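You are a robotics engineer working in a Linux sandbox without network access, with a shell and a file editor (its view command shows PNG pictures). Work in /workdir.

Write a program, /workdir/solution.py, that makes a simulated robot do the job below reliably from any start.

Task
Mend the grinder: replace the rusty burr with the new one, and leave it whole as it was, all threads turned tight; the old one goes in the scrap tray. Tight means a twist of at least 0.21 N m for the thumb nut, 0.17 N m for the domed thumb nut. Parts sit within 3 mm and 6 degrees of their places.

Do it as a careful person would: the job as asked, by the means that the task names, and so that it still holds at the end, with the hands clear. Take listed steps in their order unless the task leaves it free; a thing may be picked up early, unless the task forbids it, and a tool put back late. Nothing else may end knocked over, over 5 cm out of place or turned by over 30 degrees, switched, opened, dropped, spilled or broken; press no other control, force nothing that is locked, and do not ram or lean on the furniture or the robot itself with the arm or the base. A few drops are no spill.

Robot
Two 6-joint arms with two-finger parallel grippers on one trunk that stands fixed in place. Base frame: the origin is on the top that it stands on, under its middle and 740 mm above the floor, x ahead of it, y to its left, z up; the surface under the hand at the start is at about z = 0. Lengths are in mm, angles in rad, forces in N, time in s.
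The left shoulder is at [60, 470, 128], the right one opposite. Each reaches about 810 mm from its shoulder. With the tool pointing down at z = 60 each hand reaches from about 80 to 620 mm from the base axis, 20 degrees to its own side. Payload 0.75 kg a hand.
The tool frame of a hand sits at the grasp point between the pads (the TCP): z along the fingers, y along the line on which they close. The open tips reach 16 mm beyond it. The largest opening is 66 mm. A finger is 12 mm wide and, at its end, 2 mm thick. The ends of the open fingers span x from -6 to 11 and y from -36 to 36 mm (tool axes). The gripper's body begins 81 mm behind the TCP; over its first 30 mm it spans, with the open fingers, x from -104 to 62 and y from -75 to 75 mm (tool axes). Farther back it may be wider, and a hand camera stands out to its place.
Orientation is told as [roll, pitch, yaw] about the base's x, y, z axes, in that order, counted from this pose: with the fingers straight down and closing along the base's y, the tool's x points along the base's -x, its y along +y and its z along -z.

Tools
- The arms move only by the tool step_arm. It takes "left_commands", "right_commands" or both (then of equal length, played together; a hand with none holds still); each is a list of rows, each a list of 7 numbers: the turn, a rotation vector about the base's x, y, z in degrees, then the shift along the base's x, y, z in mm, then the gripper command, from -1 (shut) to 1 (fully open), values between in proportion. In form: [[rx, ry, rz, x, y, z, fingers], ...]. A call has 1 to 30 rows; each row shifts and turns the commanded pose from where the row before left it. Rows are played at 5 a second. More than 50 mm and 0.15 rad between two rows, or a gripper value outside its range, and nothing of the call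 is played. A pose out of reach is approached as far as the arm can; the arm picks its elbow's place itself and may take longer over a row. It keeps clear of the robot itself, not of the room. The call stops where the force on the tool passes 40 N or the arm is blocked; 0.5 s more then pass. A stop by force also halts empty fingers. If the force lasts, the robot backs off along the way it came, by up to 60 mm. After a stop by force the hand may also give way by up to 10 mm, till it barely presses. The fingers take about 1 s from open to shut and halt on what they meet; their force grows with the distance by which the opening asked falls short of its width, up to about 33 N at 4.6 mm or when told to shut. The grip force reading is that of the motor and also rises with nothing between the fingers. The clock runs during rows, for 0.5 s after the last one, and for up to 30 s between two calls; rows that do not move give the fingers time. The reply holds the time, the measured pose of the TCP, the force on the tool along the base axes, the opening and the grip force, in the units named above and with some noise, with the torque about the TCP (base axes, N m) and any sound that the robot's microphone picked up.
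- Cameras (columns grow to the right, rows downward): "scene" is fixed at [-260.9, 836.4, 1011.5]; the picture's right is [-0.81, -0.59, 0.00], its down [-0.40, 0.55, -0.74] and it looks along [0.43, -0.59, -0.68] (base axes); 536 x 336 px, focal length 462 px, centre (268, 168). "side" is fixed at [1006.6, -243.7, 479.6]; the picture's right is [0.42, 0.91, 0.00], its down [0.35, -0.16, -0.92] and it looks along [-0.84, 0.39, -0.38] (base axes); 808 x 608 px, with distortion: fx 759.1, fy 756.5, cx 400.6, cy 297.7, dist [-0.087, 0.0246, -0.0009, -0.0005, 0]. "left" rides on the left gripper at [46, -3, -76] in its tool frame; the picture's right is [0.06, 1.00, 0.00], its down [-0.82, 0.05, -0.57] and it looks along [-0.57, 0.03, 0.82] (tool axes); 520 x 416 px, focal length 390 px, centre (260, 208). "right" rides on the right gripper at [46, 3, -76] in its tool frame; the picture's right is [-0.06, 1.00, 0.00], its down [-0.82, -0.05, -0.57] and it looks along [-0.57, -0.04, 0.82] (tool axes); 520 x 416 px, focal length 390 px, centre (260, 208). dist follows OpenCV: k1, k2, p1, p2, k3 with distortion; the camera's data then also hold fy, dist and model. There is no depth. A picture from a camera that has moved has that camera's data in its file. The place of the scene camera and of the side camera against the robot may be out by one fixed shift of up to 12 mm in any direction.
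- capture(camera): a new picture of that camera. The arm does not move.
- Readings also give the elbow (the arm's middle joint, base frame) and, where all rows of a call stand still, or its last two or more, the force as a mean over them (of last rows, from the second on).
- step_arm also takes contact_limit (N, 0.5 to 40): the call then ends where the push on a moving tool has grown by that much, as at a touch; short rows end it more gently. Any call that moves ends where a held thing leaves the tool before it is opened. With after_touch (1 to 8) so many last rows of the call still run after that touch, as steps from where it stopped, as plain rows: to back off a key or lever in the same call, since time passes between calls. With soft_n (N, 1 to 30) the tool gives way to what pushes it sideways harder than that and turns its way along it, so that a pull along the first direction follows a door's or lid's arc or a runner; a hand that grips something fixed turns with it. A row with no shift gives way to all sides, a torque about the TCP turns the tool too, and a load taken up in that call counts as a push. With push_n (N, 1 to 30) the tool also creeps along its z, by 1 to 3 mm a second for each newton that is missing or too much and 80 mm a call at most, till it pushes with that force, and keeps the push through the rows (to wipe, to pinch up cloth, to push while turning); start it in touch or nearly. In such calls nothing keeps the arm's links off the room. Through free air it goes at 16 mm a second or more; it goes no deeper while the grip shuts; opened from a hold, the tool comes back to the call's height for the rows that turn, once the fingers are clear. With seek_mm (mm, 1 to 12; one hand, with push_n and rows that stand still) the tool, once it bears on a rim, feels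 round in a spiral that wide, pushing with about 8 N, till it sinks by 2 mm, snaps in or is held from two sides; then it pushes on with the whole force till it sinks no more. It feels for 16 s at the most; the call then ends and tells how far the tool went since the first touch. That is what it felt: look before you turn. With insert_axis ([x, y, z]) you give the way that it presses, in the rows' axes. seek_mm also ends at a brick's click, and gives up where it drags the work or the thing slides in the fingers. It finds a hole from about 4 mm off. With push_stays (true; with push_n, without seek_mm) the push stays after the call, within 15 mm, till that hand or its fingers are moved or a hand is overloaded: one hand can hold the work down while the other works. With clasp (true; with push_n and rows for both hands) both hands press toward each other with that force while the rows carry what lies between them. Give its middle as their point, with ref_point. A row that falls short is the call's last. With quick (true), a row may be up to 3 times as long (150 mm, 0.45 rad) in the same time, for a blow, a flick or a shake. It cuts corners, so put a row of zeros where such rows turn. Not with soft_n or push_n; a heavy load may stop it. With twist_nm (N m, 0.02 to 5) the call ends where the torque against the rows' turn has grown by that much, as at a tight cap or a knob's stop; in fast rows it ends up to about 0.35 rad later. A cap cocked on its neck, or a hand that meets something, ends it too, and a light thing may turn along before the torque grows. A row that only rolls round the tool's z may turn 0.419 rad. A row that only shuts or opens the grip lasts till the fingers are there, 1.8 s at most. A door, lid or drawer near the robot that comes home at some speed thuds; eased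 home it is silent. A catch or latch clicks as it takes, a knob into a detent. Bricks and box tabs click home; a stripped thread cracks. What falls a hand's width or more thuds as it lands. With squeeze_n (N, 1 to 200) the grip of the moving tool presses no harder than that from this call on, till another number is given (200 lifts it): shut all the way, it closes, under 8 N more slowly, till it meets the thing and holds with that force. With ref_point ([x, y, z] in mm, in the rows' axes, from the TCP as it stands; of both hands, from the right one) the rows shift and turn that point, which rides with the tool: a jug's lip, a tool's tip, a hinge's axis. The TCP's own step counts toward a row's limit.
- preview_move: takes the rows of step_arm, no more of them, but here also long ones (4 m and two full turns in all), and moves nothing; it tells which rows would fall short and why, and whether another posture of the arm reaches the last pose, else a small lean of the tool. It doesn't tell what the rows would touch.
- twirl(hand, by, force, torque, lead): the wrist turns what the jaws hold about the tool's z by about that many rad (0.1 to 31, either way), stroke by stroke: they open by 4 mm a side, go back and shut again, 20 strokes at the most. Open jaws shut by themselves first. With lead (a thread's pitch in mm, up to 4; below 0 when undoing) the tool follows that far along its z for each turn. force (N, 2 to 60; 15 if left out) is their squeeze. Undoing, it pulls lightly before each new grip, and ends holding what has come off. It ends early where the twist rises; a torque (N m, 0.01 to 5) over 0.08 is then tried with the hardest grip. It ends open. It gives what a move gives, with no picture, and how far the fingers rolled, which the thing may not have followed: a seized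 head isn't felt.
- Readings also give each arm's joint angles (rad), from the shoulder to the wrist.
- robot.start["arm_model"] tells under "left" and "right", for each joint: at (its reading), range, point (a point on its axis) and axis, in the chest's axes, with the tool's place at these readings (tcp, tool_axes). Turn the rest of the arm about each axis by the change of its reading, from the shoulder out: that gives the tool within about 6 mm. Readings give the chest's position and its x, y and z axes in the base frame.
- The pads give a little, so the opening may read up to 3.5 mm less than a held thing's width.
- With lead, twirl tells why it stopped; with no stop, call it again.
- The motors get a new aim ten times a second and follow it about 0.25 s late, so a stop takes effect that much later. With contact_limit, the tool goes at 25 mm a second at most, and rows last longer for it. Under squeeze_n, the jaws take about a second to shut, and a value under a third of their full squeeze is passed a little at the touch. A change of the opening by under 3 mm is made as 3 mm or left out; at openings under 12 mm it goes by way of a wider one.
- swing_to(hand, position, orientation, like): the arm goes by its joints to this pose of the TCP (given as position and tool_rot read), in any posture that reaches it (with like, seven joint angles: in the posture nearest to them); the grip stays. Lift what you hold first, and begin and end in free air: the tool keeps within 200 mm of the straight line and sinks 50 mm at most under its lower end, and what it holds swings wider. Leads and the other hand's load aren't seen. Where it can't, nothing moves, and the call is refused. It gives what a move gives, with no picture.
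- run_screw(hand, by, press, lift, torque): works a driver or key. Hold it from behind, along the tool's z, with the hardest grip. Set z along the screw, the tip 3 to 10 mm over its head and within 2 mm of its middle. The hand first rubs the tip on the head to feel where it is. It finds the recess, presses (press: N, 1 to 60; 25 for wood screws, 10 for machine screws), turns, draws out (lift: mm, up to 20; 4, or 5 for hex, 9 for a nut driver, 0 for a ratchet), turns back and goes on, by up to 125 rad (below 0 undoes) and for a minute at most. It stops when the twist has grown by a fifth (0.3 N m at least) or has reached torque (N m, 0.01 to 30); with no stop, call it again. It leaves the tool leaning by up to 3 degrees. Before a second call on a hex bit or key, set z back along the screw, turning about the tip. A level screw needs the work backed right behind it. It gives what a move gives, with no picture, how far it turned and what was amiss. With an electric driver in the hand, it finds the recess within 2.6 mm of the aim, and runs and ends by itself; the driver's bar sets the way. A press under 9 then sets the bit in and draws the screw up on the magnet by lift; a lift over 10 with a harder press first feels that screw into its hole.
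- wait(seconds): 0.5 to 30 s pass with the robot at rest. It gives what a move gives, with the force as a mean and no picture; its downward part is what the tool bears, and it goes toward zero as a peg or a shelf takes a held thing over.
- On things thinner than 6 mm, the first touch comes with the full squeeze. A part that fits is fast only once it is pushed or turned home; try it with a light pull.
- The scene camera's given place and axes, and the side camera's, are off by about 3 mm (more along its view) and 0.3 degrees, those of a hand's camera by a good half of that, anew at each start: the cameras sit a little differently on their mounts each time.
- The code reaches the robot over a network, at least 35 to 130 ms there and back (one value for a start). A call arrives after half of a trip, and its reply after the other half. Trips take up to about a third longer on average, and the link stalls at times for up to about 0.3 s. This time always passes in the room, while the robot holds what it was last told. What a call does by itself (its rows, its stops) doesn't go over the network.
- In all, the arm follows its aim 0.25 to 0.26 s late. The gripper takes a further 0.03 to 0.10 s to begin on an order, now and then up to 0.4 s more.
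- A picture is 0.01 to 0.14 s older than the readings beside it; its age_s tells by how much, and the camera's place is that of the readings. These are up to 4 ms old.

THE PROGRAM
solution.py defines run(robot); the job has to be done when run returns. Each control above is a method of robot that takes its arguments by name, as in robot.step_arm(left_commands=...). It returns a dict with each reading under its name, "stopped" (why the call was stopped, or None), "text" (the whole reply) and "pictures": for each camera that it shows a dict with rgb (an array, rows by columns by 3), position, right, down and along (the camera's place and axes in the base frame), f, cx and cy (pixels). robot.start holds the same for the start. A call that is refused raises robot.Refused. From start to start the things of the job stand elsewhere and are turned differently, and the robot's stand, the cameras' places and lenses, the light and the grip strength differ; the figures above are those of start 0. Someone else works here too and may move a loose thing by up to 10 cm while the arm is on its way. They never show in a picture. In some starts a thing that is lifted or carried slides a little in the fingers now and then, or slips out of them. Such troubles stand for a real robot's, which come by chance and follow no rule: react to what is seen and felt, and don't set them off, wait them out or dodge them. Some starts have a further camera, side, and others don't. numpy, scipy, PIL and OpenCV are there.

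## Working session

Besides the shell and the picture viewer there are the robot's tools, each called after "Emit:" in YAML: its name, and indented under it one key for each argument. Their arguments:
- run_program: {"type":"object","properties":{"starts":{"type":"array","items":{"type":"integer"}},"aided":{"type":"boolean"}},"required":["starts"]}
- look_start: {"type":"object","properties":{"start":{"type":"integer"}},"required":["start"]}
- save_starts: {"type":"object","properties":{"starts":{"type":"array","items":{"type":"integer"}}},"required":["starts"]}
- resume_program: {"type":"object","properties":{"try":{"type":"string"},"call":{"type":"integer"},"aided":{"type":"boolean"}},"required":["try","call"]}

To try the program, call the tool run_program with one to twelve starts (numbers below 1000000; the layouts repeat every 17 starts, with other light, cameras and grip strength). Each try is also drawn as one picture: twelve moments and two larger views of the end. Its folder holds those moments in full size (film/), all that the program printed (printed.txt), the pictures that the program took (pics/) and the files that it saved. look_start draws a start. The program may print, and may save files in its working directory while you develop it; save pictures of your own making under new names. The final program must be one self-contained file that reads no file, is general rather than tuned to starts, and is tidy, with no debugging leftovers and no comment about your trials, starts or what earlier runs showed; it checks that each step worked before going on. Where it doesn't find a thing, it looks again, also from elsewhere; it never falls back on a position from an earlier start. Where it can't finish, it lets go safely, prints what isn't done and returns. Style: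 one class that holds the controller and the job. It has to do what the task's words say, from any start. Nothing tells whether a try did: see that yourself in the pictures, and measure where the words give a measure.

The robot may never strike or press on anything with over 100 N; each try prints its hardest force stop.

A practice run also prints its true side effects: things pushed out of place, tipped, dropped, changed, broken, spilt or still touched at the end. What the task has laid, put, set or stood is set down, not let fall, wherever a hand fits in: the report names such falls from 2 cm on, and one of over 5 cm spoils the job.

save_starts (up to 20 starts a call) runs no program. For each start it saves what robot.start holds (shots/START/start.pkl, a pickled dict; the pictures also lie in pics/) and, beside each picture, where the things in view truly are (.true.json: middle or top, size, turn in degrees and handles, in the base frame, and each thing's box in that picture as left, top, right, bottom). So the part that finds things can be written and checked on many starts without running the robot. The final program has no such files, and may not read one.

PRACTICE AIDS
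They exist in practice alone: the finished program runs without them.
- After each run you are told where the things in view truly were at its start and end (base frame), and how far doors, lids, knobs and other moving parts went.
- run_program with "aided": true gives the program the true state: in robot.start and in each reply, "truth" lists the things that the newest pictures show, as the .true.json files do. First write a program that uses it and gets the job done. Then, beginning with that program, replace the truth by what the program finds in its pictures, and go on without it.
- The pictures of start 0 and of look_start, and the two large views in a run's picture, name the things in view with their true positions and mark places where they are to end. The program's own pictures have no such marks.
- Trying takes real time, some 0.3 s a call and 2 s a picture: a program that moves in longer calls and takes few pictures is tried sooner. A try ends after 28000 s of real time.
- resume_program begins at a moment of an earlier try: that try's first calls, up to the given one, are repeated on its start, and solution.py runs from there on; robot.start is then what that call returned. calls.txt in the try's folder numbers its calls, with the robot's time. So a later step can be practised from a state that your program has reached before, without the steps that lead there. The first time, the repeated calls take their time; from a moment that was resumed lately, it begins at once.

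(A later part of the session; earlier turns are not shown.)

```bash
cd /workdir && cat p6_see.py p7_find.py
```

```text
    # ------------------------------------------------------------------------ the model of the scene

    def add(self, name, shape):
        size = len(self.covariance)
        self.covariance = np.pad(self.covariance, (0, 6))
        self.things[name] = Record(slot=slice(size, size + 6), shape=shape, on=None, pose=frame(), known=False)

    def enter(self, name, on, pose, doubt):
        """Start afresh with a thing, from its pose relative to what it is on."""
        thing = self.things[name]
        thing.on, thing.pose, thing.known = on, pose, True
        self.covariance[thing.slot], self.covariance[:, thing.slot] = 0, 0
        self.doubt(name, doubt)

    def doubt(self, name, more):
        """Add to the uncertainty of a thing, in the axes of what it is on."""
        slot = self.things[name].slot
        self.covariance[slot, slot] += more

    def hand_over(self, name, to, doubt):
        """From now on the thing moves with another (or with nothing)."""
        self.enter(name, to, inverse(self.where(to)) @ self.where(name), doubt)

    def forget(self, name):
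        self.hand_over(name, None, spread())
        for member in self.family(name):
            self.things[member].known = False

    def where(self, name):
        """The true pose of a thing in the base frame."""
        if name is None:
            return frame()
        if name in HANDS:
            return nudged(self.reading(name), self.arm_error(name, self.reply[name + "_position"]))
        return self.where(self.things[name].on) @ self.things[name].pose

    def middle(self, name):
        return carry(self.where(name), self.things[name].shape.middle)

    def basis(self, name):
        """The axes in which the filter counts a thing's errors."""
        if name in HANDS:
            return self.arm_axes(name, self.reply[name + "_position"])
        return self.where(self.things[name].on)[:3, :3]

    def chain(self, name):
        """A thing, what it is on, what that is on, and so on."""
        return [] if name is None else [name] + self.chain(self.things[name].on)

    def family(self, name):
        """A thing and all that is on it."""
        return [member for member in self.things if name in self.chain(member)]

    def known(self):
        return [name for name, thing in self.things.items() if thing.known and thing.shape.edges]

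    def held(self, hand):
        return next((name for name in PARTS if self.things[name].on == hand), None)

    def poses(self):
        return {name: thing.pose for name, thing in self.things.items()}

    def correct(self, poses, change):
        for name, thing in self.things.items():
            thing.pose = nudged(poses[name], change[thing.slot])

    # ------------------------------------------------------------------------ seeing

    def photograph(self, hand):
        """Take a picture; whatever may have shifted since the last one becomes less certain."""
        arm, now = self.arms[hand], self.reading(hand)
        travel = gap(arm.last_look, now)
        drift = min(0.25 + 0.012 * np.linalg.norm(travel[:3]) + 0.4 * np.linalg.norm(travel[3:]), 2.5)
        self.doubt(hand, spread(drift, drift, 0.06 + 0.15 * drift, 0.1 + 0.3 * drift))
        for name in self.known():
            if self.things[name].on is None:
                self.doubt(name, spread(0.2, 0, 0, 0.04 if name == "board" else 0.15))
            elif self.things[name].on == hand:
                self.doubt(name, slip(self.things[name].pose, min(drift, 1.2)))
        arm.last_look = now
        return self.as_view(hand, self.robot.capture(camera=hand)["pictures"][hand])

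    def as_view(self, hand, picture):
        view = develop(picture)
        view.hand, view.opening = hand, self.width(hand)
        camera, view.fingers = self.things[hand + " camera"].pose, np.zeros(view.rgb.shape[:2], np.uint8)
        edges = finger_edges(view.opening)
        for finger in (edges[:3], edges[3:]):
            tips = project(view, camera, [end for edge in finger for end in edge[2:4]])
            far = [tips[i] + 700 * unit(tips[i + 1] - tips[i]) for i in (0, 4)]
            cv2.fillConvexPoly(view.fingers, cv2.convexHull(np.vstack([tips, far]).astype(np.int32)), 1)
        view.fingers = cv2.dilate(view.fingers, np.ones((11, 11), np.uint8))
        return view

    def in_sight(self, view, points, border=3, past=()):
        """Which points are in the picture, and hidden by neither the fingers nor a known thing."""
        camera = self.where(view.hand + " camera")
        eye, pixels = camera[:3, 3], project(view, camera, points)
        sight = ((points - eye) @ camera[:3, 2] > 20) & (pixels > border).all(1) & (pixels < view.size - 1 - border).all(1)
        if view.hand + " fingers" in past or not sight.any():
            return sight
        points, pixels = points[sight], pixels[sight].astype(int)
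        _, y, z = carry(inverse(self.where(view.hand)), points).T
        between = (z < FINGER_TIP) & (np.abs(y) < view.opening / 2 + 0.1 * np.minimum(FINGER_TIP - z, 40) - 0.5)
        blocked, rays = (view.fingers[pixels[:, 1], pixels[:, 0]] > 0) & ~between, unit(points - eye)
        for name in {*self.known(), *past}:
            shape, pose = self.things[name].shape, self.where(name)
            towards = carry(pose, shape.middle) - eye
            if (rays @ towards).max() ** 2 > towards @ towards - shape.size ** 2:
                blocked |= hidden(shape.solids, carry(inverse(pose), points), carry(inverse(pose), eye))
        sight[sight] = ~blocked
        return sight

    def edges_in(self, view, names, spacing=4.5):
        """The points of these things' edges that the model expects to be visible."""
        camera, rows = self.where(view.hand + " camera"), []
        for index, name in enumerate(names):
            pose = self.where(name)
            eye = carry(inverse(pose), camera[:3, 3])
            for edge in self.things[name].shape.edges:
                points, along, outward = trace(edge, eye, spacing * max(np.linalg.norm(eye), 80) / view.f)
                rows.append((carry(pose, points), along @ pose[:3, :3].T, outward @ pose[:3, :3].T,
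                             np.full(len(points), edge[1]), np.full(len(points), index)))
        columns = [np.concatenate(column) for column in zip(*rows)]
        sight = self.in_sight(view, columns[0], past=names)
        points, along, outward, contrast, owner = (column[sight] for column in columns)
        pixels = project(view, camera, points)
        normals = unit(project(view, camera, points + 0.1 * along) - pixels)[:, ::-1] * (1, -1)
        normals *= np.copysign(1, ((project(view, camera, points + 0.1 * outward) - pixels) * normals).sum(1))[:, None]
        return Record(points=points, pixels=pixels, normals=normals, contrast=contrast, owner=owner)

    def sensitivity(self, view, names, seen, directions):
        """How far each point moves in the picture, along its direction, with every unknown."""
        camera = self.where(view.hand + " camera")
        local = carry(inverse(camera), seen.points)
        slope = np.c_[directions, -(directions * local[:, :2]).sum(1) / local[:, 2]] * view.f / local[:, 2:]
        slope = slope @ camera[:3, :3].T
        jacobian = np.zeros((len(local), len(self.covariance)))
        movers = [(seen.owner == i, name, 1) for i, name in enumerate(names)]
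        for rows, name, sign in movers + [(np.ones(len(local), bool), view.hand + " camera", -1)]:
            for link in self.chain(name) if rows.any() else ():
                axes, lever = self.basis(link), seen.points[rows] - self.where(link)[:3, 3]
                jacobian[rows, self.things[link].slot] += sign * np.c_[slope[rows] @ axes, np.cross(lever, slope[rows]) @ axes]
        return jacobian

    def first_guess(self, view, names, reach):
        """The likeliest change of the unknowns that slides these things onto their edges."""
        seen = self.edges_in(view, names)
        if len(seen.points) < 12:
            return None
        shift, _ = slide(view, seen, reach)
        jacobian = np.array([self.sensitivity(view, names, seen, np.tile(axis, (len(seen.points), 1))).mean(0) for axis in np.eye(2)])
        return self.covariance @ jacobian.T @ np.linalg.solve(jacobian @ self.covariance @ jacobian.T + np.eye(2), shift)

    def fit(self, view, names, change=None, widest=12.0):
        """Fit the things' edges to the picture and update the filter; notes in the view how well each fits."""
        size, before = len(self.covariance), self.poses()
        change = np.zeros(size) if change is None else change
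        for share, least in ((1.3, 2.5), (1.0, 2.5), (0.7, 2), (0.45, 2), (0.3, 1.5), (0.15, 1.2), (0, 1), (0, 1)):
            self.correct(before, change)
            seen = self.edges_in(view, names)
            if len(seen.points) < 6:
                self.correct(before, 0 * change)
                return
            jacobian = self.sensitivity(view, names, seen, seen.normals)
            expected = np.sqrt(np.maximum(((jacobian @ self.covariance) * jacobian).sum(1), 0))
            width = np.maximum(share * np.minimum(expected, widest), least)
            offsets, strength = crossings(view, seen, int(2.5 * width.max()) + 1)
            votes = strength * np.exp(-0.5 * (offsets / width[:, None]) ** 2)
            total = votes.sum(1)
            residual = (votes * offsets).sum(1) / (total + 1e-9)
            weighted = jacobian.T * total / (total + 0.15) / (1.5 + width) ** 2
            information = weighted @ jacobian
            gain = np.linalg.solve(np.eye(size) + self.covariance @ information, self.covariance)
            change = gain @ (weighted @ residual + information @ change)
        self.correct(before, change)
        self.covariance = (gain + gain.T) / 2
        view.hits.update({name: np.minimum(2 * total[seen.owner == i], 1) for i, name in enumerate(names)})

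    def find_fingers(self, hand):
        """Learn from the fingers in the first picture how the camera sits on the hand."""
        view, names = self.as_view(hand, self.robot.start["pictures"][hand]), [hand + " fingers"]
        self.fit(view, names, self.first_guess(view, names, 24), widest=6)

    def look(self, hand, *watched):
        """Take a picture and bring the model up to date, following watched things that have moved a little."""
        view, names = self.photograph(hand), self.known()
        if not names:
            return view
        before, covariance, slot = self.poses(), self.covariance, self.things[hand].slot
        if covariance[slot, slot][3, 3] > np.radians(1.2) ** 2:
            self.fit(view, names, self.first_guess(view, names, 56), widest=8)
            return view
        self.fit(view, names)
        strayed = [name for name in dict.fromkeys(("body", self.held(hand), *watched))
                   if name in names and missing(view, name, 0.7 if name == self.held(hand) else 0.5)]
        if strayed:
            self.correct(before, np.zeros(len(covariance)))
            self.covariance = covariance
            for name in strayed:
                self.follow(view, name)
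            self.fit(view, names)
        return view

    def follow(self, view, name):
        """Find a thing again close to where it was."""
        thing, pose, tool = self.things[name], self.where(name), self.where(view.hand)
        if thing.on in HANDS:
            swings = [0] if PARTS[name].tight else np.radians(np.arange(-42, 43, 6))
            poses = [swung(frame(place=slid * tool[:3, 2]) @ pose, angle * tool[:3, 1], carry(tool, PAD * UP))
                     for slid, angle in product((-4, 0, 4, 8), swings)]
        else:
            poses = [swung(pose, angle * UP, self.middle(name))
                     for angle in np.radians(np.arange(-15, 16, 3) if thing.shape.period else [0])]
        stayed, moved = self.match(view, name, [pose], 4), self.match(view, name, poses, 10 if thing.on in HANDS else WIDEST_SLIDE)
        if moved and moved[0].score > max(LIKELY, stayed[0].score + 0.08 if stayed else 0):
            thing.pose = inverse(self.where(thing.on)) @ moved[0].pose
            self.doubt(name, slip(thing.pose, 2) + spread(1) if thing.on in HANDS else spread(3, 0, 0, 3))

    def match(self, view, name, poses, reach):
        """Slide a thing level from each pose to where it lies best on the picture's edges; best first."""
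        thing, camera, found = self.things[name], self.where(view.hand + " camera"), []
        kept, eye = thing.pose, camera[:3, 3]
        for pose in poses:
            thing.pose = inverse(self.where(thing.on)) @ pose
            seen = self.edges_in(view, self.family(name), 6)
            if len(seen.points) >= 10:
                shift, total = slide(view, seen, reach)
                anchor = seen.points.mean(0)
                ray = camera[:3, :3] @ np.append((project(view, camera, anchor) + shift - view.centre) / view.f, 1)
                way = eye + ray * (anchor[2] - eye[2]) / ray[2] - anchor
                found.append(Record(score=total / (len(seen.points) + 8), pose=frame(place=way) @ pose))
        thing.pose = kept
        return sorted(found, key=lambda guess: -guess.score)

    # ------------------------------------------------------------------------ finding things

    def inside_board(self, places):
        """How far these places lie within the board's edge."""
        if not self.things["board"].known:
            return np.zeros(np.shape(places)[:-1])
        return (BOARD_HALF - np.abs(carry(inverse(self.where("board")), places)[..., :2])).min(-1)

    def ground(self, places, beyond=0.0):
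        return np.where(self.inside_board(places) > -3, BOARD_TOP, beyond)

    def seat(self, name):
        return self.where("body") @ PARTS[name].seat

    def above_seat(self, name):
        return self.where(name)[2, 3] - self.seat(name)[2, 3]

    def pin_height(self, name):
        return PARTS[name].pin_top - PARTS[name].seat[2, 3]

    def on_pin(self, name):
        """Whether a part is on the shaft or on its stud, at whatever height."""
        pose = self.where(name)
        return (apart(pose[:3, 3], self.seat(name)[:3, 3]) < 0.22 * PARTS[name].shape.width and tilt_of(pose) < 0.35
                and -4 < self.above_seat(name) < self.pin_height(name) + 2)

    def view_of(self, spot, distance, side=0.0, hand=None):
        """Look at a spot from about this far, turned so much to one side; with the nearer hand if none is given."""
        hand, cloud = hand or self.nearer_hand(spot), self.obstacles()
        for more, turned in product((0, 40, 80, 130), (side, side / 2, 0, 0.8, -0.8, 2.3, -2.3)):
            back = frame(TOOL_DOWN, (46 - 0.36 * (distance + more), 0, 0.93 * (distance + more) - 76))
            pose = self.within_reach(hand, upright(*spot, self.azimuth(hand, spot) + turned) @ back, spot)
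            if self.strain(hand, pose) < np.inf and self.can_pass(hand, pose, cloud):
                self.travel(hand, pose, None if self.held(hand) else FULL_OPENING)
                return self.look(hand)
        return None

    def hiding_places(self, name):
        """Spots on the board and the table, and for a dropped part on the grinder, close enough to miss nothing."""
        spots = np.array(list(product(np.arange(140, 501, 60), np.arange(-420, 541, 60), [LID_TOP])))
        if name != "body":
            spots[:, 2] = self.ground(spots)
        if name in self.handled:
            tops = [(x, y, 0) for x, y in product((-60, 0, 60), (-30, 30))] + [(0, 0, 20), (0, 0, 40), (0, 0, 62)]
            spots = np.vstack([carry(self.where("body"), tops + [(x, 0, 24) for x in STUDS]), spots])
        return spots

    def guesses(self, name, spots, fine=False):
        """Poses to try: each way that a thing can lie, at each of the spots."""
        shape, poses, step = self.things[name].shape, [], np.radians(5 if fine else 10)
        if name == "body":
            half = np.pi if self.things["crank"].on == "body" else np.pi / 2
            return [upright(*spot, yaw_of(self.where(name)) + angle) for spot in spots for angle in np.arange(-half, half, step)]
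        rests = shape.rests if name in self.handled else shape.rests[:1]
        if fine and name in PARTS and not shape.period:
            rests = tipped(0, 15, 30, 50, 70, 90, 110, 135, 160, 180)[:6 if shape is SHAPES["nut"] else None]
        for rest in rests:
            lying = frame(place=-carry(rest, shape.middle) * (1, 1, 0) - (carry(rest, shape.cloud)[:, 2].min() - 0.3) * UP) @ rest
            if shape.period:
                yaws = np.arange(0, shape.period, step)
            else:
                yaws = [0] if abs(rest[2, 2]) > 0.99 else np.arange(0, 2 * np.pi, np.radians(22.5 if fine else 36))
            poses += [upright(*spot, yaw) @ lying for spot in spots for yaw in yaws]
        return poses

    def can_lie(self, name, pose):
        """Whether there is room for a thing at this pose, and something under it."""
        shape = self.things[name].shape
        points, middle = carry(pose, shape.cloud), carry(pose, shape.middle)
        for other in set(self.known()) - set(self.family(name)):
            if (distance_to(self.things[other].shape.solids, carry(inverse(self.where(other)), points)) < -1).mean() > 0.2:
                return False
        if name in PARTS and points[:, 2].min() > 45:
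            return (np.abs(carry(inverse(self.where("body")), middle)[:2]) < (92, 64)).all()
        return 100 < middle[0] < 530

    def likely_poses(self, view, name, spots, fine=False):
        """Where a thing could be near these spots, going by the edges that no known thing accounts for; best first."""
        for u, v in self.edges_in(view, self.known(), 2).pixels if self.known() else ():
            cv2.circle(view.unexplained, (round(u), round(v)), 2, 0, -1)
        view.maps = {}
        found = self.match(view, name, self.guesses(name, spots, fine), 44)
        found = self.match(view, name, [guess.pose for guess in found[:60]], 6)
        return [guess for guess in found if guess.score > LIKELY and self.can_lie(name, guess.pose)]

    def search(self, name, around, within=np.inf, sides=(0, 1.1, -1.1)):
        """Look for a thing, nearest to a place first and then from other sides; returns whether it is found."""
        self.forget(name)
        for side in sides:
            spots, refuted = self.hiding_places(name), []
            spots = spots[np.argsort(apart(spots, around))][np.sort(apart(spots, around)) < within]
            while len(spots):
                view, covered, found = self.view_of(spots[0], 320, side), np.zeros(len(spots), bool), []
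                if view:
                    eye = self.where(view.hand + " camera")[:3, 3]
                    covered = self.in_sight(view, spots + 12 * UP, 30) & (np.linalg.norm(spots - eye, axis=1) < 450)
                    found = self.likely_poses(view, name, spots[covered])
                covered[0] = True
                spots, most = spots[~covered], len(refuted) + 3
                for guess in found:
                    middle = carry(guess.pose, self.things[name].shape.middle)
                    if (side or guess.score > LIKELY + 0.07) and len(refuted) < most and all(apart(middle, at) > 30 for at in refuted):
                        if self.examine(name, guess.pose):
                            return True
                        refuted.append(middle)
        return False

    def examine(self, name, pose):
        """Look at a guess closely from three sides; if it holds, the thing is known from then on."""
        shape = self.things[name].shape
        middle, distance = carry(pose, shape.middle), 160 + shape.size
        view = self.view_of(middle, distance)
        foot = np.append(middle[:2], carry(pose, shape.cloud)[:, 2].min() - 0.3 if name in PARTS else pose[2, 3])
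        found = self.likely_poses(view, name, [foot], fine=True) if view else []
        if not found:
            return False
        self.enter(name, None, found[0].pose, spread(4, 5, 9, 6) if name in PARTS else spread(4, 0, 0, 4))
        for member in self.family(name):
            self.things[member].known = True
        self.fit(view, self.family(name), widest=6)
        views = [view] + [self.view_of(self.middle(name), distance, side) for side in (0.9, -0.9)]
        hits = np.concatenate([view.hits.get(member, ()) for view in views if view for member in self.family(name)])
        if hits.sum() < 0.55 * (len(hits) + 10) or not self.can_lie(name, self.where(name)):
            self.forget(name)
            return False
        if name in PARTS:
            self.bed_down(name)
        return True

    def bed_down(self, name):
        """A part that seems to stand on the board or the table, or to be on its pin, is taken to."""
        pose = self.where(name)
        if self.on_pin(name):
            self.hand_over(name, "body", spread(1, 1.5, 3, 2))
        elif tilt_of(pose) < 0.17 and abs(pose[2, 3] - self.ground(pose[:3, 3])) < 5:
            self.enter(name, None, upright(*pose[:2, 3], self.ground(pose[:3, 3]), yaw_of(pose)), spread(1.5, 0.3, 0.7, 2))

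    def locate(self, name, around=None):
        """See to it that the place of a thing is known."""
        if not self.things[name].known and not self.search(name, self.middle(name) if around is None else around):
            raise Setback(f"can't find the {name}")

    def find_board(self):
        """Find the board by the rim at one of its ends."""
        poses = [upright(x, y, BOARD_TOP, yaw) for x, y, yaw in
                 product((280, 330, 380), range(-150, 201, 50), np.radians(np.arange(-96, -83, 1.5)))]
        for y, side in product((400, -340), (0.7, -0.3)):
            view = self.view_of(np.array([330.0, y, BOARD_TOP]), 380, side * np.sign(y))
            found = self.match(view, "board", [guess.pose for guess in self.match(view, "board", poses, 36)[:20]], 8)
            if found:
                self.enter("board", None, found[0].pose, spread(6, 0, 0, 1.5))
                self.fit(view, ["board"])
                slot = self.things["board"].slot
                if support(view, "board") > 0.6 and self.covariance[slot, slot].diagonal()[:2].max() < 5.5 ** 2:
                    return
                self.forget("board")
        raise Setback("can't find the board")
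```

```bash
cd /workdir && cat p8_plan.py
```

```text
    # ------------------------------------------------------------------------ keeping clear

    def obstacles(self, *but):
        """Points all over the known things that no hand holds."""
        names = [name for name in self.known() if name not in but and self.things[name].on not in HANDS]
        return np.vstack([MAST] + [carry(self.where(name), self.things[name].shape.cloud) for name in names])

    def headroom(self, points, beyond=0.0):
        """How far the points stay above the ground, and in front of the leaflet that leans behind the board."""
        behind = self.where("board")[0, 3] + BOARD_HALF[1] + 10 if self.things["board"].known else 480
        return min((points[:, 2] - self.ground(points, beyond)).min(), (behind + 0.4 * points[:, 2] - points[:, 0]).min())

    def has_room(self, tool, cloud, least, most, margin, above=0.5, beyond=0.0):
        """Whether the hand, at openings from least to most, keeps a margin from the points and stays above the ground."""
        tips = [(x, side * (most / 2 + 2), FINGER_TIP) for x, side in product((-1.9, 8.2), (-1, 1))]
        return (self.headroom(carry(tool, np.vstack([tips, PALM_POINTS])), beyond) > above
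                and distance_to_hand(carry(inverse(tool), cloud), least, most).min() > margin)

    def can_pass(self, hand, tool, cloud):
        """Whether the hand and its load may travel through this pose; unknown ground is given a wide berth."""
        name = self.held(hand)
        if name:
            pose, shape = tool @ self.things[name].pose, self.things[name].shape
            if min(self.headroom(carry(pose, shape.cloud)), distance_to(shape.solids, carry(inverse(pose), cloud)).min()) < 24:
                return False
        beyond = 110 if abs(tool[1, 3]) > 300 else BOARD_TOP
        return (self.has_room(tool, cloud, 0, self.things[name].shape.width if name else FULL_OPENING, 16, 20, beyond)
                and (self.things["body"].known or tool[2, 3] > 225))

    def fly(self, hand, goal, opening=None):
        """Go to a true pose: up as far as the things on the way ask, across, and down."""
        start, cloud, floor = self.where(hand), self.obstacles(), 0
        way = np.array([start] + self.path(hand, start, goal, 25, 0.125))
        for pose in way:
            height = max(floor, pose[2, 3])
            while height < 400 and not self.can_pass(hand, self.within_reach(hand, raised(pose, height - pose[2, 3])), cloud):
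                floor = height = height + 8
        way = [self.within_reach(hand, pose) for pose in raised(way, np.maximum(floor - way[:, 2, 3], 0))]
        # The tool trails its aim, so the aim waits at each corner.
        rise, descent = (2 * (floor > pose[2, 3]) for pose in (start, goal))
        self.move(hand, *way[:1] * rise, *way, *way[-1:] * descent, goal, pace=30, opening=opening)

    def go_home(self, hand):
        if not self.arms[hand].idle:
            self.fly(hand, frame(TOOL_DOWN, self.arms[hand].shoulder * (1, 0.92, 0) + (220, 0, 290)))
            self.arms[hand].idle = True

    def travel(self, hand, goal, opening=None):
        """Go to a true pose, with the other hand out of the way."""
        self.go_home(self.other(hand))
        self.fly(hand, goal, opening)

    # ------------------------------------------------------------------------ choosing grips and places

    def rise(self, name):
        """How far a part has to go straight up to be free."""
        return self.pin_height(name) + 5 - self.above_seat(name) if self.on_pin(name) else 20

    def grips(self, name):
        """Tool poses, in a part's own frame, at which the pads can close on it."""
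        part, pose = PARTS[name], self.where(name)
        spins = np.arange(4) * np.pi / 2 if name == "crank" else np.arange(24) * np.pi / 12 + bearing(pose[2])
        spins = np.array([upright(0, 0, 0, spin) for spin in spins if abs(pose[2, :3] @ heading(spin + np.pi / 2)) < 0.26])
        hold = frame(TOOL_DOWN) @ frame(place=(0 if part.tight else -3, 0, -PAD))
        leans = np.array([raised(pitched(-lean), part.shape.pad + 4.6 * abs(np.sin(lean)) * np.cos(lean)) @ hold
                          for lean in np.radians(np.arange(-180, 180, 5))])
        return (spins.reshape(-1, 1, 4, 4) @ leans).reshape(-1, 4, 4)

    def corridor(self, hand, tools, rise):
        """The strain of taking these tool poses and going straight up from them."""
        return np.maximum(self.strain(hand, tools), self.strain(hand, raised(tools, rise)))

    def can_grip(self, name, pose, grip, rise, cloud, margin, above=0.5):
        """Whether the hand has room to open round a part at this pose, and to go up from it."""
        shape = PARTS[name].shape
        return (distance_to_hand(carry(inverse(grip), shape.cloud), shape.opening, shape.opening).min() > 0.5
                and all(self.has_room(raised(pose @ grip, up), cloud, shape.width, shape.opening, margin, above)
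                        for up in (0, rise / 3, rise)))

    def its_seat(self, name):
        """A target: poses for the part with a price for each, and what else a placing there has to meet."""
        part = PARTS[name]
        places = [self.seat(name) @ upright(0, 0, 0, yaw) for yaw in np.arange(0, 6.2, part.shape.period or np.pi / 12)]
        return Record(places=np.array(places), price=np.zeros(len(places)), rise=self.pin_height(name) + (2 if part.tight else 5),
                      tilt=0, lean=0.1 if part.tight else 0.46, margin=0.5, spacing=None, on="body")

    def the_tray(self):
        places = [self.where("tray") @ upright(0, 0, TRAY_FLOOR, yaw) for yaw in np.arange(24) * np.pi / 12]
        return Record(places=np.array(places), price=np.zeros(24), rise=30, tilt=0, lean=0.6, margin=2, spacing=None, on="tray")

    def aside(self, name, tilt=0, toward=None):
        """Free places on the board: near the grinder, or handy for the arm that is to go on toward a place."""
        spots = carry(self.where("board"), list(product(range(-350, 351, 20), range(-110, 111, 20), [0])))
        taken = cKDTree(np.vstack([self.obstacles(name), *self.keep_off])[:, :2])
        from_grinder = apart(spots, self.where("body")[:3, 3])
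        free = (taken.query(spots[:, :2])[0] > PARTS[name].shape.width / 2 + 30) & (from_grinder > 135)
        spots, price = spots[free], from_grinder[free] / 80
        if toward is not None:
            price += (np.maximum(apart(spots, self.arms[self.nearer_hand(toward)].shoulder) - 530, 0) / 20) ** 2
        places = np.array([upright(*spot) for spot in spots])[:, None] @ [upright(0, 0, 0, yaw) for yaw in np.arange(12) * np.pi / 6]
        return Record(places=places.reshape(-1, 4, 4), price=np.repeat(price, 12), rise=30, tilt=tilt, lean=np.pi,
                      margin=10, spacing=26, on=None)

    def placement(self, hand, name, grip, target, cloud, limit=np.inf):
        """The easiest pose at the target for a part in this grip, with its cost, if one costs less than the limit."""
        shape, poses, lean = PARTS[name].shape, target.places, np.pi - tilt_of(grip)
        if lean > target.lean:
            return None
        if target.tilt:
            spin = yaw_of(grip)
            lying = pitched(np.copysign(target.tilt, grip[:3, 2] @ heading(spin))) @ upright(0, 0, 0, -spin)
            poses = poses @ raised(lying, -carry(lying, shape.cloud)[:, 2].min())
        costs = self.corridor(hand, poses @ grip, target.rise) + target.price
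        for i in np.argsort(costs)[:300]:
            if costs[i] >= limit:
                break
            if target.spacing and (self.inside_board(carry(poses[i], shape.cloud)).min() < 16 or distance_to(
                    shape.solids, carry(inverse(poses[i]), np.vstack([cloud, *self.keep_off]))).min() < target.spacing):
                continue
            if self.can_grip(name, poses[i], grip, target.rise, cloud, target.margin, -3):
                return Record(pose=poses[i], cost=costs[i])
        return None

    def plan(self, name, target):
        """The hand and the grip that bring a part from where it lies to a target most easily, if any do."""
        pose, grips, rise, cloud = self.where(name), self.grips(name), self.rise(name), self.obstacles(name)
        options = [(cost, hand, grip) for hand in HANDS for cost, grip in zip(self.corridor(hand, pose @ grips, rise), grips)]
        best, plan, placings = np.inf, None, 0
        for cost, hand, grip in sorted(options, key=lambda option: option[0]):
            if cost + target.price.min() >= best or placings > (8 if target.spacing else 200):
                break
            if self.can_grip(name, pose, grip, rise, cloud, 0.5):
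                cost += 0 if self.on_pin(name) or self.can_grip(name, pose, grip, rise, cloud, 5) else 3
                found = self.placement(hand, name, grip, target, cloud, best - cost)
                if found:
                    best, plan = cost + found.cost, (hand, grip)
                placings += plan is not None
        return plan
```

```bash
cd /workdir && cat p9_job.py
```

```text
    # ------------------------------------------------------------------------ picking up and setting down

    def gripping(self, hand, name):
        return self.arms[hand].opening == 0 and abs(self.width(hand) - PARTS[name].shape.width) < 3.5

    def watch(self, hand, name):
        """Look, and make sure that a thing is still there: in the fingers, or where it was."""
        view = self.look(hand, name)
        if self.things[name].on == hand:
            if not self.gripping(hand, name):
                raise Setback(f"the {name} has left the fingers")
        elif missing(view, name):
            lost = "body" if self.things[name].on == "body" and missing(view, "body") else name
            self.forget(lost)
            raise Setback(f"the {lost} isn't where it was")
        return view

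    def approach(self, hand, name, tool, rise):
        """Bring the open fingers down round a part; tool() gives the pose, from where the part is seen by then."""
        planned, top = self.middle(name), max(rise + 12, 45)
        self.arms[hand].wide = PARTS[name].shape.opening
        self.travel(hand, self.within_reach(hand, raised(tool(), top)), self.arms[hand].wide)
        for up in [up for up in (60, 30, 14, 0) if up < top - 8]:
            self.watch(hand, name)
            if apart(self.middle(name), planned) > 12:
                raise Setback(f"the {name} has been moved")
            self.move(hand, self.within_reach(hand, raised(tool(), up)))
        self.watch(hand, name)
        self.settle(hand, tool())

    def grip(self, hand, name, squeeze=FULL_SQUEEZE):
        self.play(hand, opening=0, rest=1, squeeze_n=squeeze)
        self.handled.add(name)
        if not self.gripping(hand, name):
            self.forget(name)
            raise Setback(f"the fingers have missed the {name}")

    def hold(self, hand, name, pose):
        """From now on a part moves with the hand, at this pose in the tool's frame."""
        self.enter(name, hand, pose, slip(pose, 1) + spread(0.5, 1, 1, 0.5))
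        self.arms[hand].taken = pose

    def take(self, hand, name, grip):
        self.approach(hand, name, lambda: self.where(name) @ grip, self.rise(name))
        self.grip(hand, name)
        self.hold(hand, name, inverse(self.where(hand)) @ self.where(name))
        self.lift(hand, name)

    def lift(self, hand, name):
        """Raise a held part straight up, along its pin if it is on one, till it is free."""
        start, on_pin, hitches = self.where(hand), self.on_pin(name), 0
        top = start[2, 3] + self.rise(name)
        for count in range(1, 30):
            here = self.where(hand)[:3, 3]
            if here[2] > top - 3:
                self.watch(hand, name)
                return
            sideways = self.seat(name)[:3, 3] - self.where(name)[:3, 3] if on_pin else start[:3, 3] - here
            up = min(12 if on_pin else 25, top + 2 - here[2])
            self.glide(hand, frame(start[:3, :3], here + (*sideways[:2], up)), pace=5)
            hitch = self.where(hand)[2, 3] - here[2] < 0.3 * up
            hitches += hitch
            if hitches > 4:
                break
            if on_pin and (hitch or count % 3 == 0):
                self.watch(hand, name)
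        self.sink(hand, lambda above: raised(start, above), 0)
        self.let_go(hand, name, "body" if on_pin else None)
        raise Setback(f"the {name} sticks")

    def sink(self, hand, tool, until):
        """Go down to tool(until) in short steps; returns False if something bears the load sooner."""
        above = self.where(hand)[2, 3] - tool(0)[2, 3]
        heights = np.linspace(above, until, int(abs(above - until) / 12) + 2)[1:]
        return all(self.glide(hand, tool(height), pace=5) < 3.5 for height in heights)

    def let_go(self, hand, name, on):
        """Open the fingers round a part that something else bears now, and go up clear of it."""
        self.hand_over(name, on, spread(1.5, 1.5, 3, 2))
        self.bed_down(name)
        self.ease(hand, PARTS[name].shape.opening)
        start = self.where(hand)
        for up in (16, max(self.rise(name) + 12, 45)):
            self.move(hand, self.within_reach(hand, raised(start, up)), pace=4 + up / 8)
            self.watch(hand, name)

    def set_down(self, hand, name, target):
        """Carry a held part to a target, which target() describes, and stand it there."""
        for _ in range(ATTEMPTS):
            there = target()
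            found = self.placement(hand, name, inverse(self.things[name].pose), there, self.obstacles(name))
            if not found:
                raise Setback(f"there is no place for the {name}")

            def tool(above):
                return raised(found.pose, above) @ inverse(self.things[name].pose)

            self.travel(hand, self.within_reach(hand, tool(60 if there.on else 30)))
            if not there.on:
                break
            before = self.where(there.on)[:3, 3]
            if missing(self.look(hand, there.on), there.on):
                self.forget(there.on)
                self.locate(there.on)
            elif apart(self.where(there.on)[:3, 3], before) < 5:
                break
        self.watch(hand, name)
        self.move(hand, tool(5))
        self.sink(hand, tool, -16)
        self.let_go(hand, name, there.on)

    def bring(self, name, target):
        """Pick a part up so that it can go to the target, righting it or passing it on first if need be."""
        for _ in range(ATTEMPTS):
            self.locate(name)
            plan = self.plan(name, target())
            if plan:
                self.take(plan[0], name, plan[1])
                return plan[0]
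            for tilt in np.radians([0, 15, 30, 95, 110]):
                halfway = partial(self.aside, name, tilt, target().places[0, :3, 3])
                plan = self.plan(name, halfway()) if tilt < max(tilt_of(self.where(name)) - 0.7, 0.1) else None
                if plan:
                    break
            else:
                break
            self.take(plan[0], name, plan[1])
            try:
                self.set_down(plan[0], name, halfway)
            except Setback:
                if not tilt:
                    raise
                self.recover()
            if tilt:
                self.forget(name)
        raise Setback(f"no grip brings the {name} to its place")

    def line_up(self, hand, name, tool):
        """Bring a held part just over its pin; tool(above) gives the pose for a height above its seat."""
        top, planned = self.pin_height(name), self.seat(name)[:3, 3]
        if not self.is_at(hand, tool(top + 10), 5, 12):
            self.travel(hand, self.within_reach(hand, tool(top + 22)))
        for above in (top + 12, top + 4.5, top + 4.5):
            if missing(self.watch(hand, name), "body") or apart(self.seat(name)[:3, 3], planned) > 12:
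                self.forget("body")
                raise Setback("the grinder has been moved")
            self.check_grip(hand, name)
            self.move(hand, self.within_reach(hand, tool(above)))

    def check_grip(self, hand, name):
        """A part that has slid or swung far in the fingers has to be taken anew."""
        change = self.things[name].pose @ inverse(self.arms[hand].taken)
        if np.linalg.norm(carry(change, PAD * UP) - PAD * UP) > (4.5 if PARTS[name].tight else 7) or tilt_of(change) > 0.2:
            raise Setback(f"the {name} has shifted in the fingers")

    def insert(self, hand, name):
        """Lower a held part over its pin until it rests, feeling round where it catches on a ledge."""
        part, above = PARTS[name], self.pin_height(name)
        found = self.placement(hand, name, inverse(self.things[name].pose), self.its_seat(name), self.obstacles(name))
        if not found:
            raise Setback(f"the {name} sits badly in the fingers")
        yaw, ledges = yaw_of(inverse(self.seat(name)) @ found.pose), [above, *part.ledges, 0]
        feelers, offset = iter(FEELERS), np.zeros(3)

        def tool(height):
            return self.seat(name) @ upright(*offset[:2], height, yaw + offset[2]) @ inverse(self.things[name].pose)

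        self.line_up(hand, name, tool)
        above += 4.5
        for _ in range(40):
            ledge = max(ledge for ledge in ledges if ledge < max(above, 2) - 1.5)
            passed = self.sink(hand, tool, ledge - 6.5 if above < ledge + 7 else max(above - 23, ledge + 4.5))
            self.watch(hand, name)
            self.check_grip(hand, name)
            above = self.above_seat(name)
            if above < (-2.5 if passed else part.seated):
                return
            if not passed:
                offset, above = next(feelers, None), above + 4
                if offset is None:
                    break
                self.glide(hand, tool(above))
        raise Setback(f"the {name} won't go down")

    # ------------------------------------------------------------------------ threads

    def on_axis(self, hand, name, twist):
        """The tool pose for turning a nut, at this twist of the wrist."""
        seat = self.seat(name)[:3, 3]
        pads = seat + (PARTS[name].shape.pad + np.clip(self.above_seat(name), 1, 7)) * UP
        return self.within_reach(hand, upright(*pads, self.azimuth(hand, seat) + twist) @ frame(TOOL_DOWN, PAD * UP))

    def stroke_range(self, hand, name):
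        """The least and the greatest twist of the widest stroke that has room round a nut; a leaning hand turns less."""
        shape, cloud, runs = PARTS[name].shape, self.obstacles(name), [[]]
        for twist in np.linspace(-WIDEST_TWIST, WIDEST_TWIST, 64):
            if self.has_room(self.on_axis(hand, name, twist), cloud, shape.width, shape.opening, 2.5):
                runs[-1].append(twist)
            else:
                runs.append([])
        run = max(runs, key=lambda run: len(run) - 2 * abs(np.mean(run or [0])))
        if len(run) < 6:
            raise Setback(f"there is no room to turn the {name}")
        half = 1.2 if tilt_of(self.on_axis(hand, name, 0)) < np.radians(178) else WIDEST_TWIST
        middle = np.clip(0, min(run[0] + half, np.mean(run)), max(run[-1] - half, np.mean(run)))
        return max(run[0], middle - half), min(run[-1], middle + half)

    def twist(self, hand, name):
        return wrap(yaw_of(self.where(hand)) - self.azimuth(hand, self.seat(name)[:3, 3]))

    def ready_stroke(self, hand, name, twist, look):
        """Open the fingers, roll back to this twist, and return to the nut's axis if the hand has strayed."""
        self.roll(hand, twist - self.twist(hand, name), PARTS[name].shape.opening)
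        if look:
            self.watch(hand, name)
        if not self.is_at(hand, self.on_axis(hand, name, twist), 1.3, 2.5):
            self.settle(hand, self.on_axis(hand, name, twist))

    def stroke(self, hand, name, by, **options):
        """Turn the gripped nut, which climbs or sinks with that; returns whether a rise in twist ended it."""
        before = self.twist(hand, name)
        stopped = self.roll(hand, by, **options)
        lead = (self.twist(hand, name) - before) / (2 * np.pi) * THREAD_PITCH
        above = self.above_seat(name)
        self.things[name].pose = raised(self.things[name].pose, np.clip(above + lead, 0, THREAD_LENGTH) - above)
        self.doubt(name, spread(z=0.05 + abs(lead) / 3))
        return stopped

    def comes_free(self, hand):
        """Pull lightly on the gripped nut; returns whether it has come up."""
        start = self.where(hand)
        if all(self.glide(hand, self.within_reach(hand, raised(start, up))) > -lag for up, lag in ((5.5, 3), (14, 7))):
            return True
        self.glide(hand, start)
        return False

    def unscrew(self, name):
        """Turn a nut off its thread and lift it; returns the hand that holds it."""
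        hand = self.nearer_hand(self.seat(name)[:3, 3])
        low, high = self.stroke_range(hand, name)
        self.approach(hand, name, partial(self.on_axis, hand, name, low), 25)
        each_turn = int(2 * np.pi / (high - low)) + 1
        for count in range(MOST_TURNS * each_turn):
            if count:
                self.ready_stroke(hand, name, low, look=count % each_turn == 0 or each_turn < 3)
            self.grip(hand, name)
            self.stroke(hand, name, high - low)
            pose = inverse(self.where(hand)) @ self.where(name)
            if (self.above_seat(name) > 0.6 * THREAD_LENGTH or count >= 4 * each_turn or each_turn < 3) and self.comes_free(hand):
                self.hold(hand, name, pose)
                self.watch(hand, name)
                return hand
        raise Setback(f"the {name} doesn't come off")

    def catch_thread(self, hand, name):
        """Set a held nut on its stud and turn it, pressing lightly, till a pull no longer lifts it."""
        low, high = self.stroke_range(hand, name)
        twists = np.linspace(high, low, int((high - low) / 0.38) + 2)
        press = 0.032 * apart(self.seat(name)[:3, 3], self.arms[hand].shoulder)
        for offset in FEELERS[:6]:
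            def tool(height, twist=high):
                seat, grip = self.seat(name)[:3, 3] + (*offset[:2], height), inverse(self.things[name].pose)
                return self.within_reach(hand, upright(*seat, self.azimuth(hand, seat) + twist - yaw_of(grip)) @ grip, seat)

            self.line_up(hand, name, tool)
            self.sink(hand, tool, self.pin_height(name) - 7)
            rest = self.above_seat(name)
            self.glide(hand, *[tool(rest - press, twist) for twist in twists], tool(rest - 2, low))
            if not self.comes_free(hand):
                self.enter(name, "body", raised(PARTS[name].seat, THREAD_LENGTH), spread(0.4, 0.7, 1, 0.2))
                return
        raise Setback(f"the {name} doesn't catch its thread")

    def screw_on(self, hand, name):
        """Run a nut that is on its stud down the thread, and tighten it."""
        low, high = self.stroke_range(hand, name)
        if not self.is_at(hand, self.on_axis(hand, name, self.twist(hand, name)), 5, 8):
            self.approach(hand, name, partial(self.on_axis, hand, name, high), 25)
        each_turn = int(2 * np.pi / (high - low)) + 1
        for count in range(MOST_TURNS * each_turn):
            self.ready_stroke(hand, name, high, look=count % each_turn == 0 or each_turn < 3)
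            self.grip(hand, name, SLIPPING_TWIST / PARTS[name].shape.grip_lever)
            stopped = self.stroke(hand, name, low - high, step=0.3 if self.above_seat(name) > 2.5 else 0.15, twist_nm=RUNNING_TWIST)
            if (stopped or self.above_seat(name) < 0.1) and self.tighten(hand, name, high):
                return
        raise Setback(f"the {name} doesn't come tight")

    def tighten(self, hand, name, high):
        """Draw a nut up with the hardest grip till the twist is enough; returns False if it still runs freely."""
        for attempt in range(4):
            self.ready_stroke(hand, name, high - 0.15 * attempt, look=True)
            self.grip(hand, name)
            readings = [0, 0]
            for count in range(24):
                self.stroke(hand, name, -0.03)
                readings.append(self.reply[hand + "_wrist_torque"][2])
                twist = np.mean(readings[-3:])
                if twist > RUNNING_TWIST and self.above_seat(name) > 3.5:
                    self.back_off(hand)
                    self.unscrew(name)
                    raise Setback(f"the {name} has jammed on its thread")
                if twist > PARTS[name].tight + TWIST_MARGIN * (1 - attempt / 6):
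                    self.tightened.add(name)
                    self.ease(hand)
                    return True
                if count > 10 and twist < 0.8 * RUNNING_TWIST:
                    return False
        raise Setback(f"the fingers slip on the {name} before it is tight")

    # ------------------------------------------------------------------------ the job

    def survey(self):
        self.locate("body", (330, 0))
        if not self.things["board"].known:
            for side in (0, 0.7):
                self.view_of(self.middle("hopper"), 240, side, self.other(self.nearer_hand(self.middle("body"))))
            self.find_board()
        left, right = carry(self.where("board"), [(-230, -60, 0), (230, 0, 0)])
        self.locate("new burr", left)
        self.keep_off = [carry(self.where("new burr"), SHAPES["peg"].cloud)]
        if not self.things["peg"].known:
            self.search("peg", left, within=90, sides=[0])
        self.locate("tray", right)

    def take_off(self, name):
        """Take a part off the grinder and stand it on the board."""
        self.locate("body")
        self.locate(name)
        aside = partial(self.aside, name)
        if PARTS[name].tight and self.on_pin(name):
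            self.set_down(self.unscrew(name), name, aside)
        elif self.middle(name)[2] > LID_TOP:
            self.set_down(self.bring(name, aside), name, aside)

    def in_tray(self, name):
        return (np.abs(carry(inverse(self.where("tray")), self.middle(name))) < (45, 35, 25)).all()

    def scrap(self, name):
        for thing in ("body", "tray", name):
            self.locate(thing)
        if not self.in_tray(name):
            self.set_down(self.bring(name, self.the_tray), name, self.the_tray)
        if not self.in_tray(name):
            raise Setback(f"the {name} isn't in the tray")

    def misfit(self, name):
        """Whether a part is seen to be off its seat; the crank droops till its nut is tight."""
        miss, period = gap(self.seat(name), self.where(name)), PARTS[name].shape.period
        askew = abs(wrap(yaw_of(self.where(name)) - yaw_of(self.seat(name)), period)) if period else 0
        droop = np.radians(7) if name == "crank" and "domed nut" not in self.tightened else 0
        return np.hypot(*miss[:2]) > 2.5 or miss[2] > 3.2 or max(tilt_of(self.where(name)) - droop, askew) > np.radians(6)

    def seat_it(self, name):
        """From now on a part is taken to be on its seat."""
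        yaw = yaw_of(inverse(self.seat(name)) @ self.where(name))
        self.enter(name, "body", PARTS[name].seat @ upright(0, 0, 0, yaw), spread(0.4, 0.2, 0.3, 0.5))

    def put_on(self, name):
        """Put a part back on its seat."""
        self.locate("body")
        self.locate(name)
        if not self.on_pin(name) or self.misfit(name):
            hand = self.bring(name, partial(self.its_seat, name))
            self.insert(hand, name)
            self.let_go(hand, name, "body")
        if self.misfit(name):
            raise Setback(f"the {name} isn't on its seat")
        if name != "crank":
            self.seat_it(name)

    def fasten(self, name):
        """Put a nut back on its stud and turn it tight."""
        self.locate("body")
        self.locate(name)
        hand = self.nearer_hand(self.seat(name)[:3, 3])
        if not self.on_pin(name):
            hand = self.bring(name, partial(self.its_seat, name))
            self.catch_thread(hand, name)
        if name not in self.tightened:
            self.screw_on(hand, name)
        self.seat_it(name)
        self.back_off(hand)

    def check(self):
        """Look the mended grinder and the tray over once more."""
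        self.doubt("crank", spread(0.5, 0.5, 4, 2))
        for side in (0.8, -0.8):
            self.view_of(self.middle("hopper"), 220, side)
        for name in ABOVE_THE_BURR:
            if self.misfit(name):
                print(f"The {name} seems to sit askew.")
        view = self.view_of(self.middle("tray"), 220)
        for name in ("tray", "rusty burr"):
            if missing(view, name):
                self.forget(name)
        self.scrap("rusty burr")

    def back_off(self, hand):
        """Open the fingers and raise them above everything."""
        start = self.where(hand)
        self.ease(hand, self.arms[hand].wide)
        if start[2, 3] < 205:
            self.glide(hand, self.within_reach(hand, raised(start, 15)), pace=5)
            self.move(hand, self.within_reach(hand, raised(start, max(205 - start[2, 3], 30))), pace=20)

    def recover(self):
        """Get the hands empty and clear after a setback; what they still hold is stood on the board."""
        for hand in HANDS:
            name = self.held(hand)
            for action in (self.put_away, self.lower_away, self.back_off) if name or not self.arms[hand].idle else ():
                try:
                    action(hand)
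                except (Setback, self.robot.Refused):
                    continue

    def put_away(self, hand):
        name = self.held(hand)
        if name and self.gripping(hand, name):
            self.lift(hand, name)
            self.set_down(hand, name, partial(self.aside, name))

    def lower_away(self, hand):
        """Give up what a hand is said to hold; if it is still in the fingers, it is first lowered till it rests."""
        name, start = self.held(hand), self.where(hand)
        if name:
            gripping = self.gripping(hand, name)
            self.forget(name)
            if gripping:
                self.sink(hand, lambda above: raised(start, above - start[2, 3]), 0)

    def attempt(self, text, step, *args):
        """Do one step of the job, trying again after a setback; returns whether it worked."""
        for _ in range(ATTEMPTS):
            try:
                step(*args)
                return True
            except (Setback, self.robot.Refused) as setback:
                print(f"Setback ({text}): {setback}")
                self.recover()
        return False

    def steps(self):
        return ([("find the things", self.survey)]
                + [(f"take off the {name}", self.take_off, name) for name in reversed(ABOVE_THE_BURR)]
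                + [("put the rusty burr in the tray", self.scrap, "rusty burr")]
                + [(f"put on the {name}", self.fasten if PARTS[name].tight else self.put_on, name)
                   for name in ("new burr", *ABOVE_THE_BURR)]
                + [("check the work", self.check)])

    def run(self):
        for hand in HANDS:
            self.find_fingers(hand)
            self.fix_aim(hand)
        steps = self.steps()
        while steps and self.attempt(*steps[0]):
            steps.pop(0)
        for hand in HANDS:
            self.attempt(f"withdraw the {hand} hand", self.go_home, hand)
        print("Not done: " + "; ".join(step[0] for step in steps) if steps else "The grinder is mended.")


def run(robot):
    GrinderRepair(robot).run()
```

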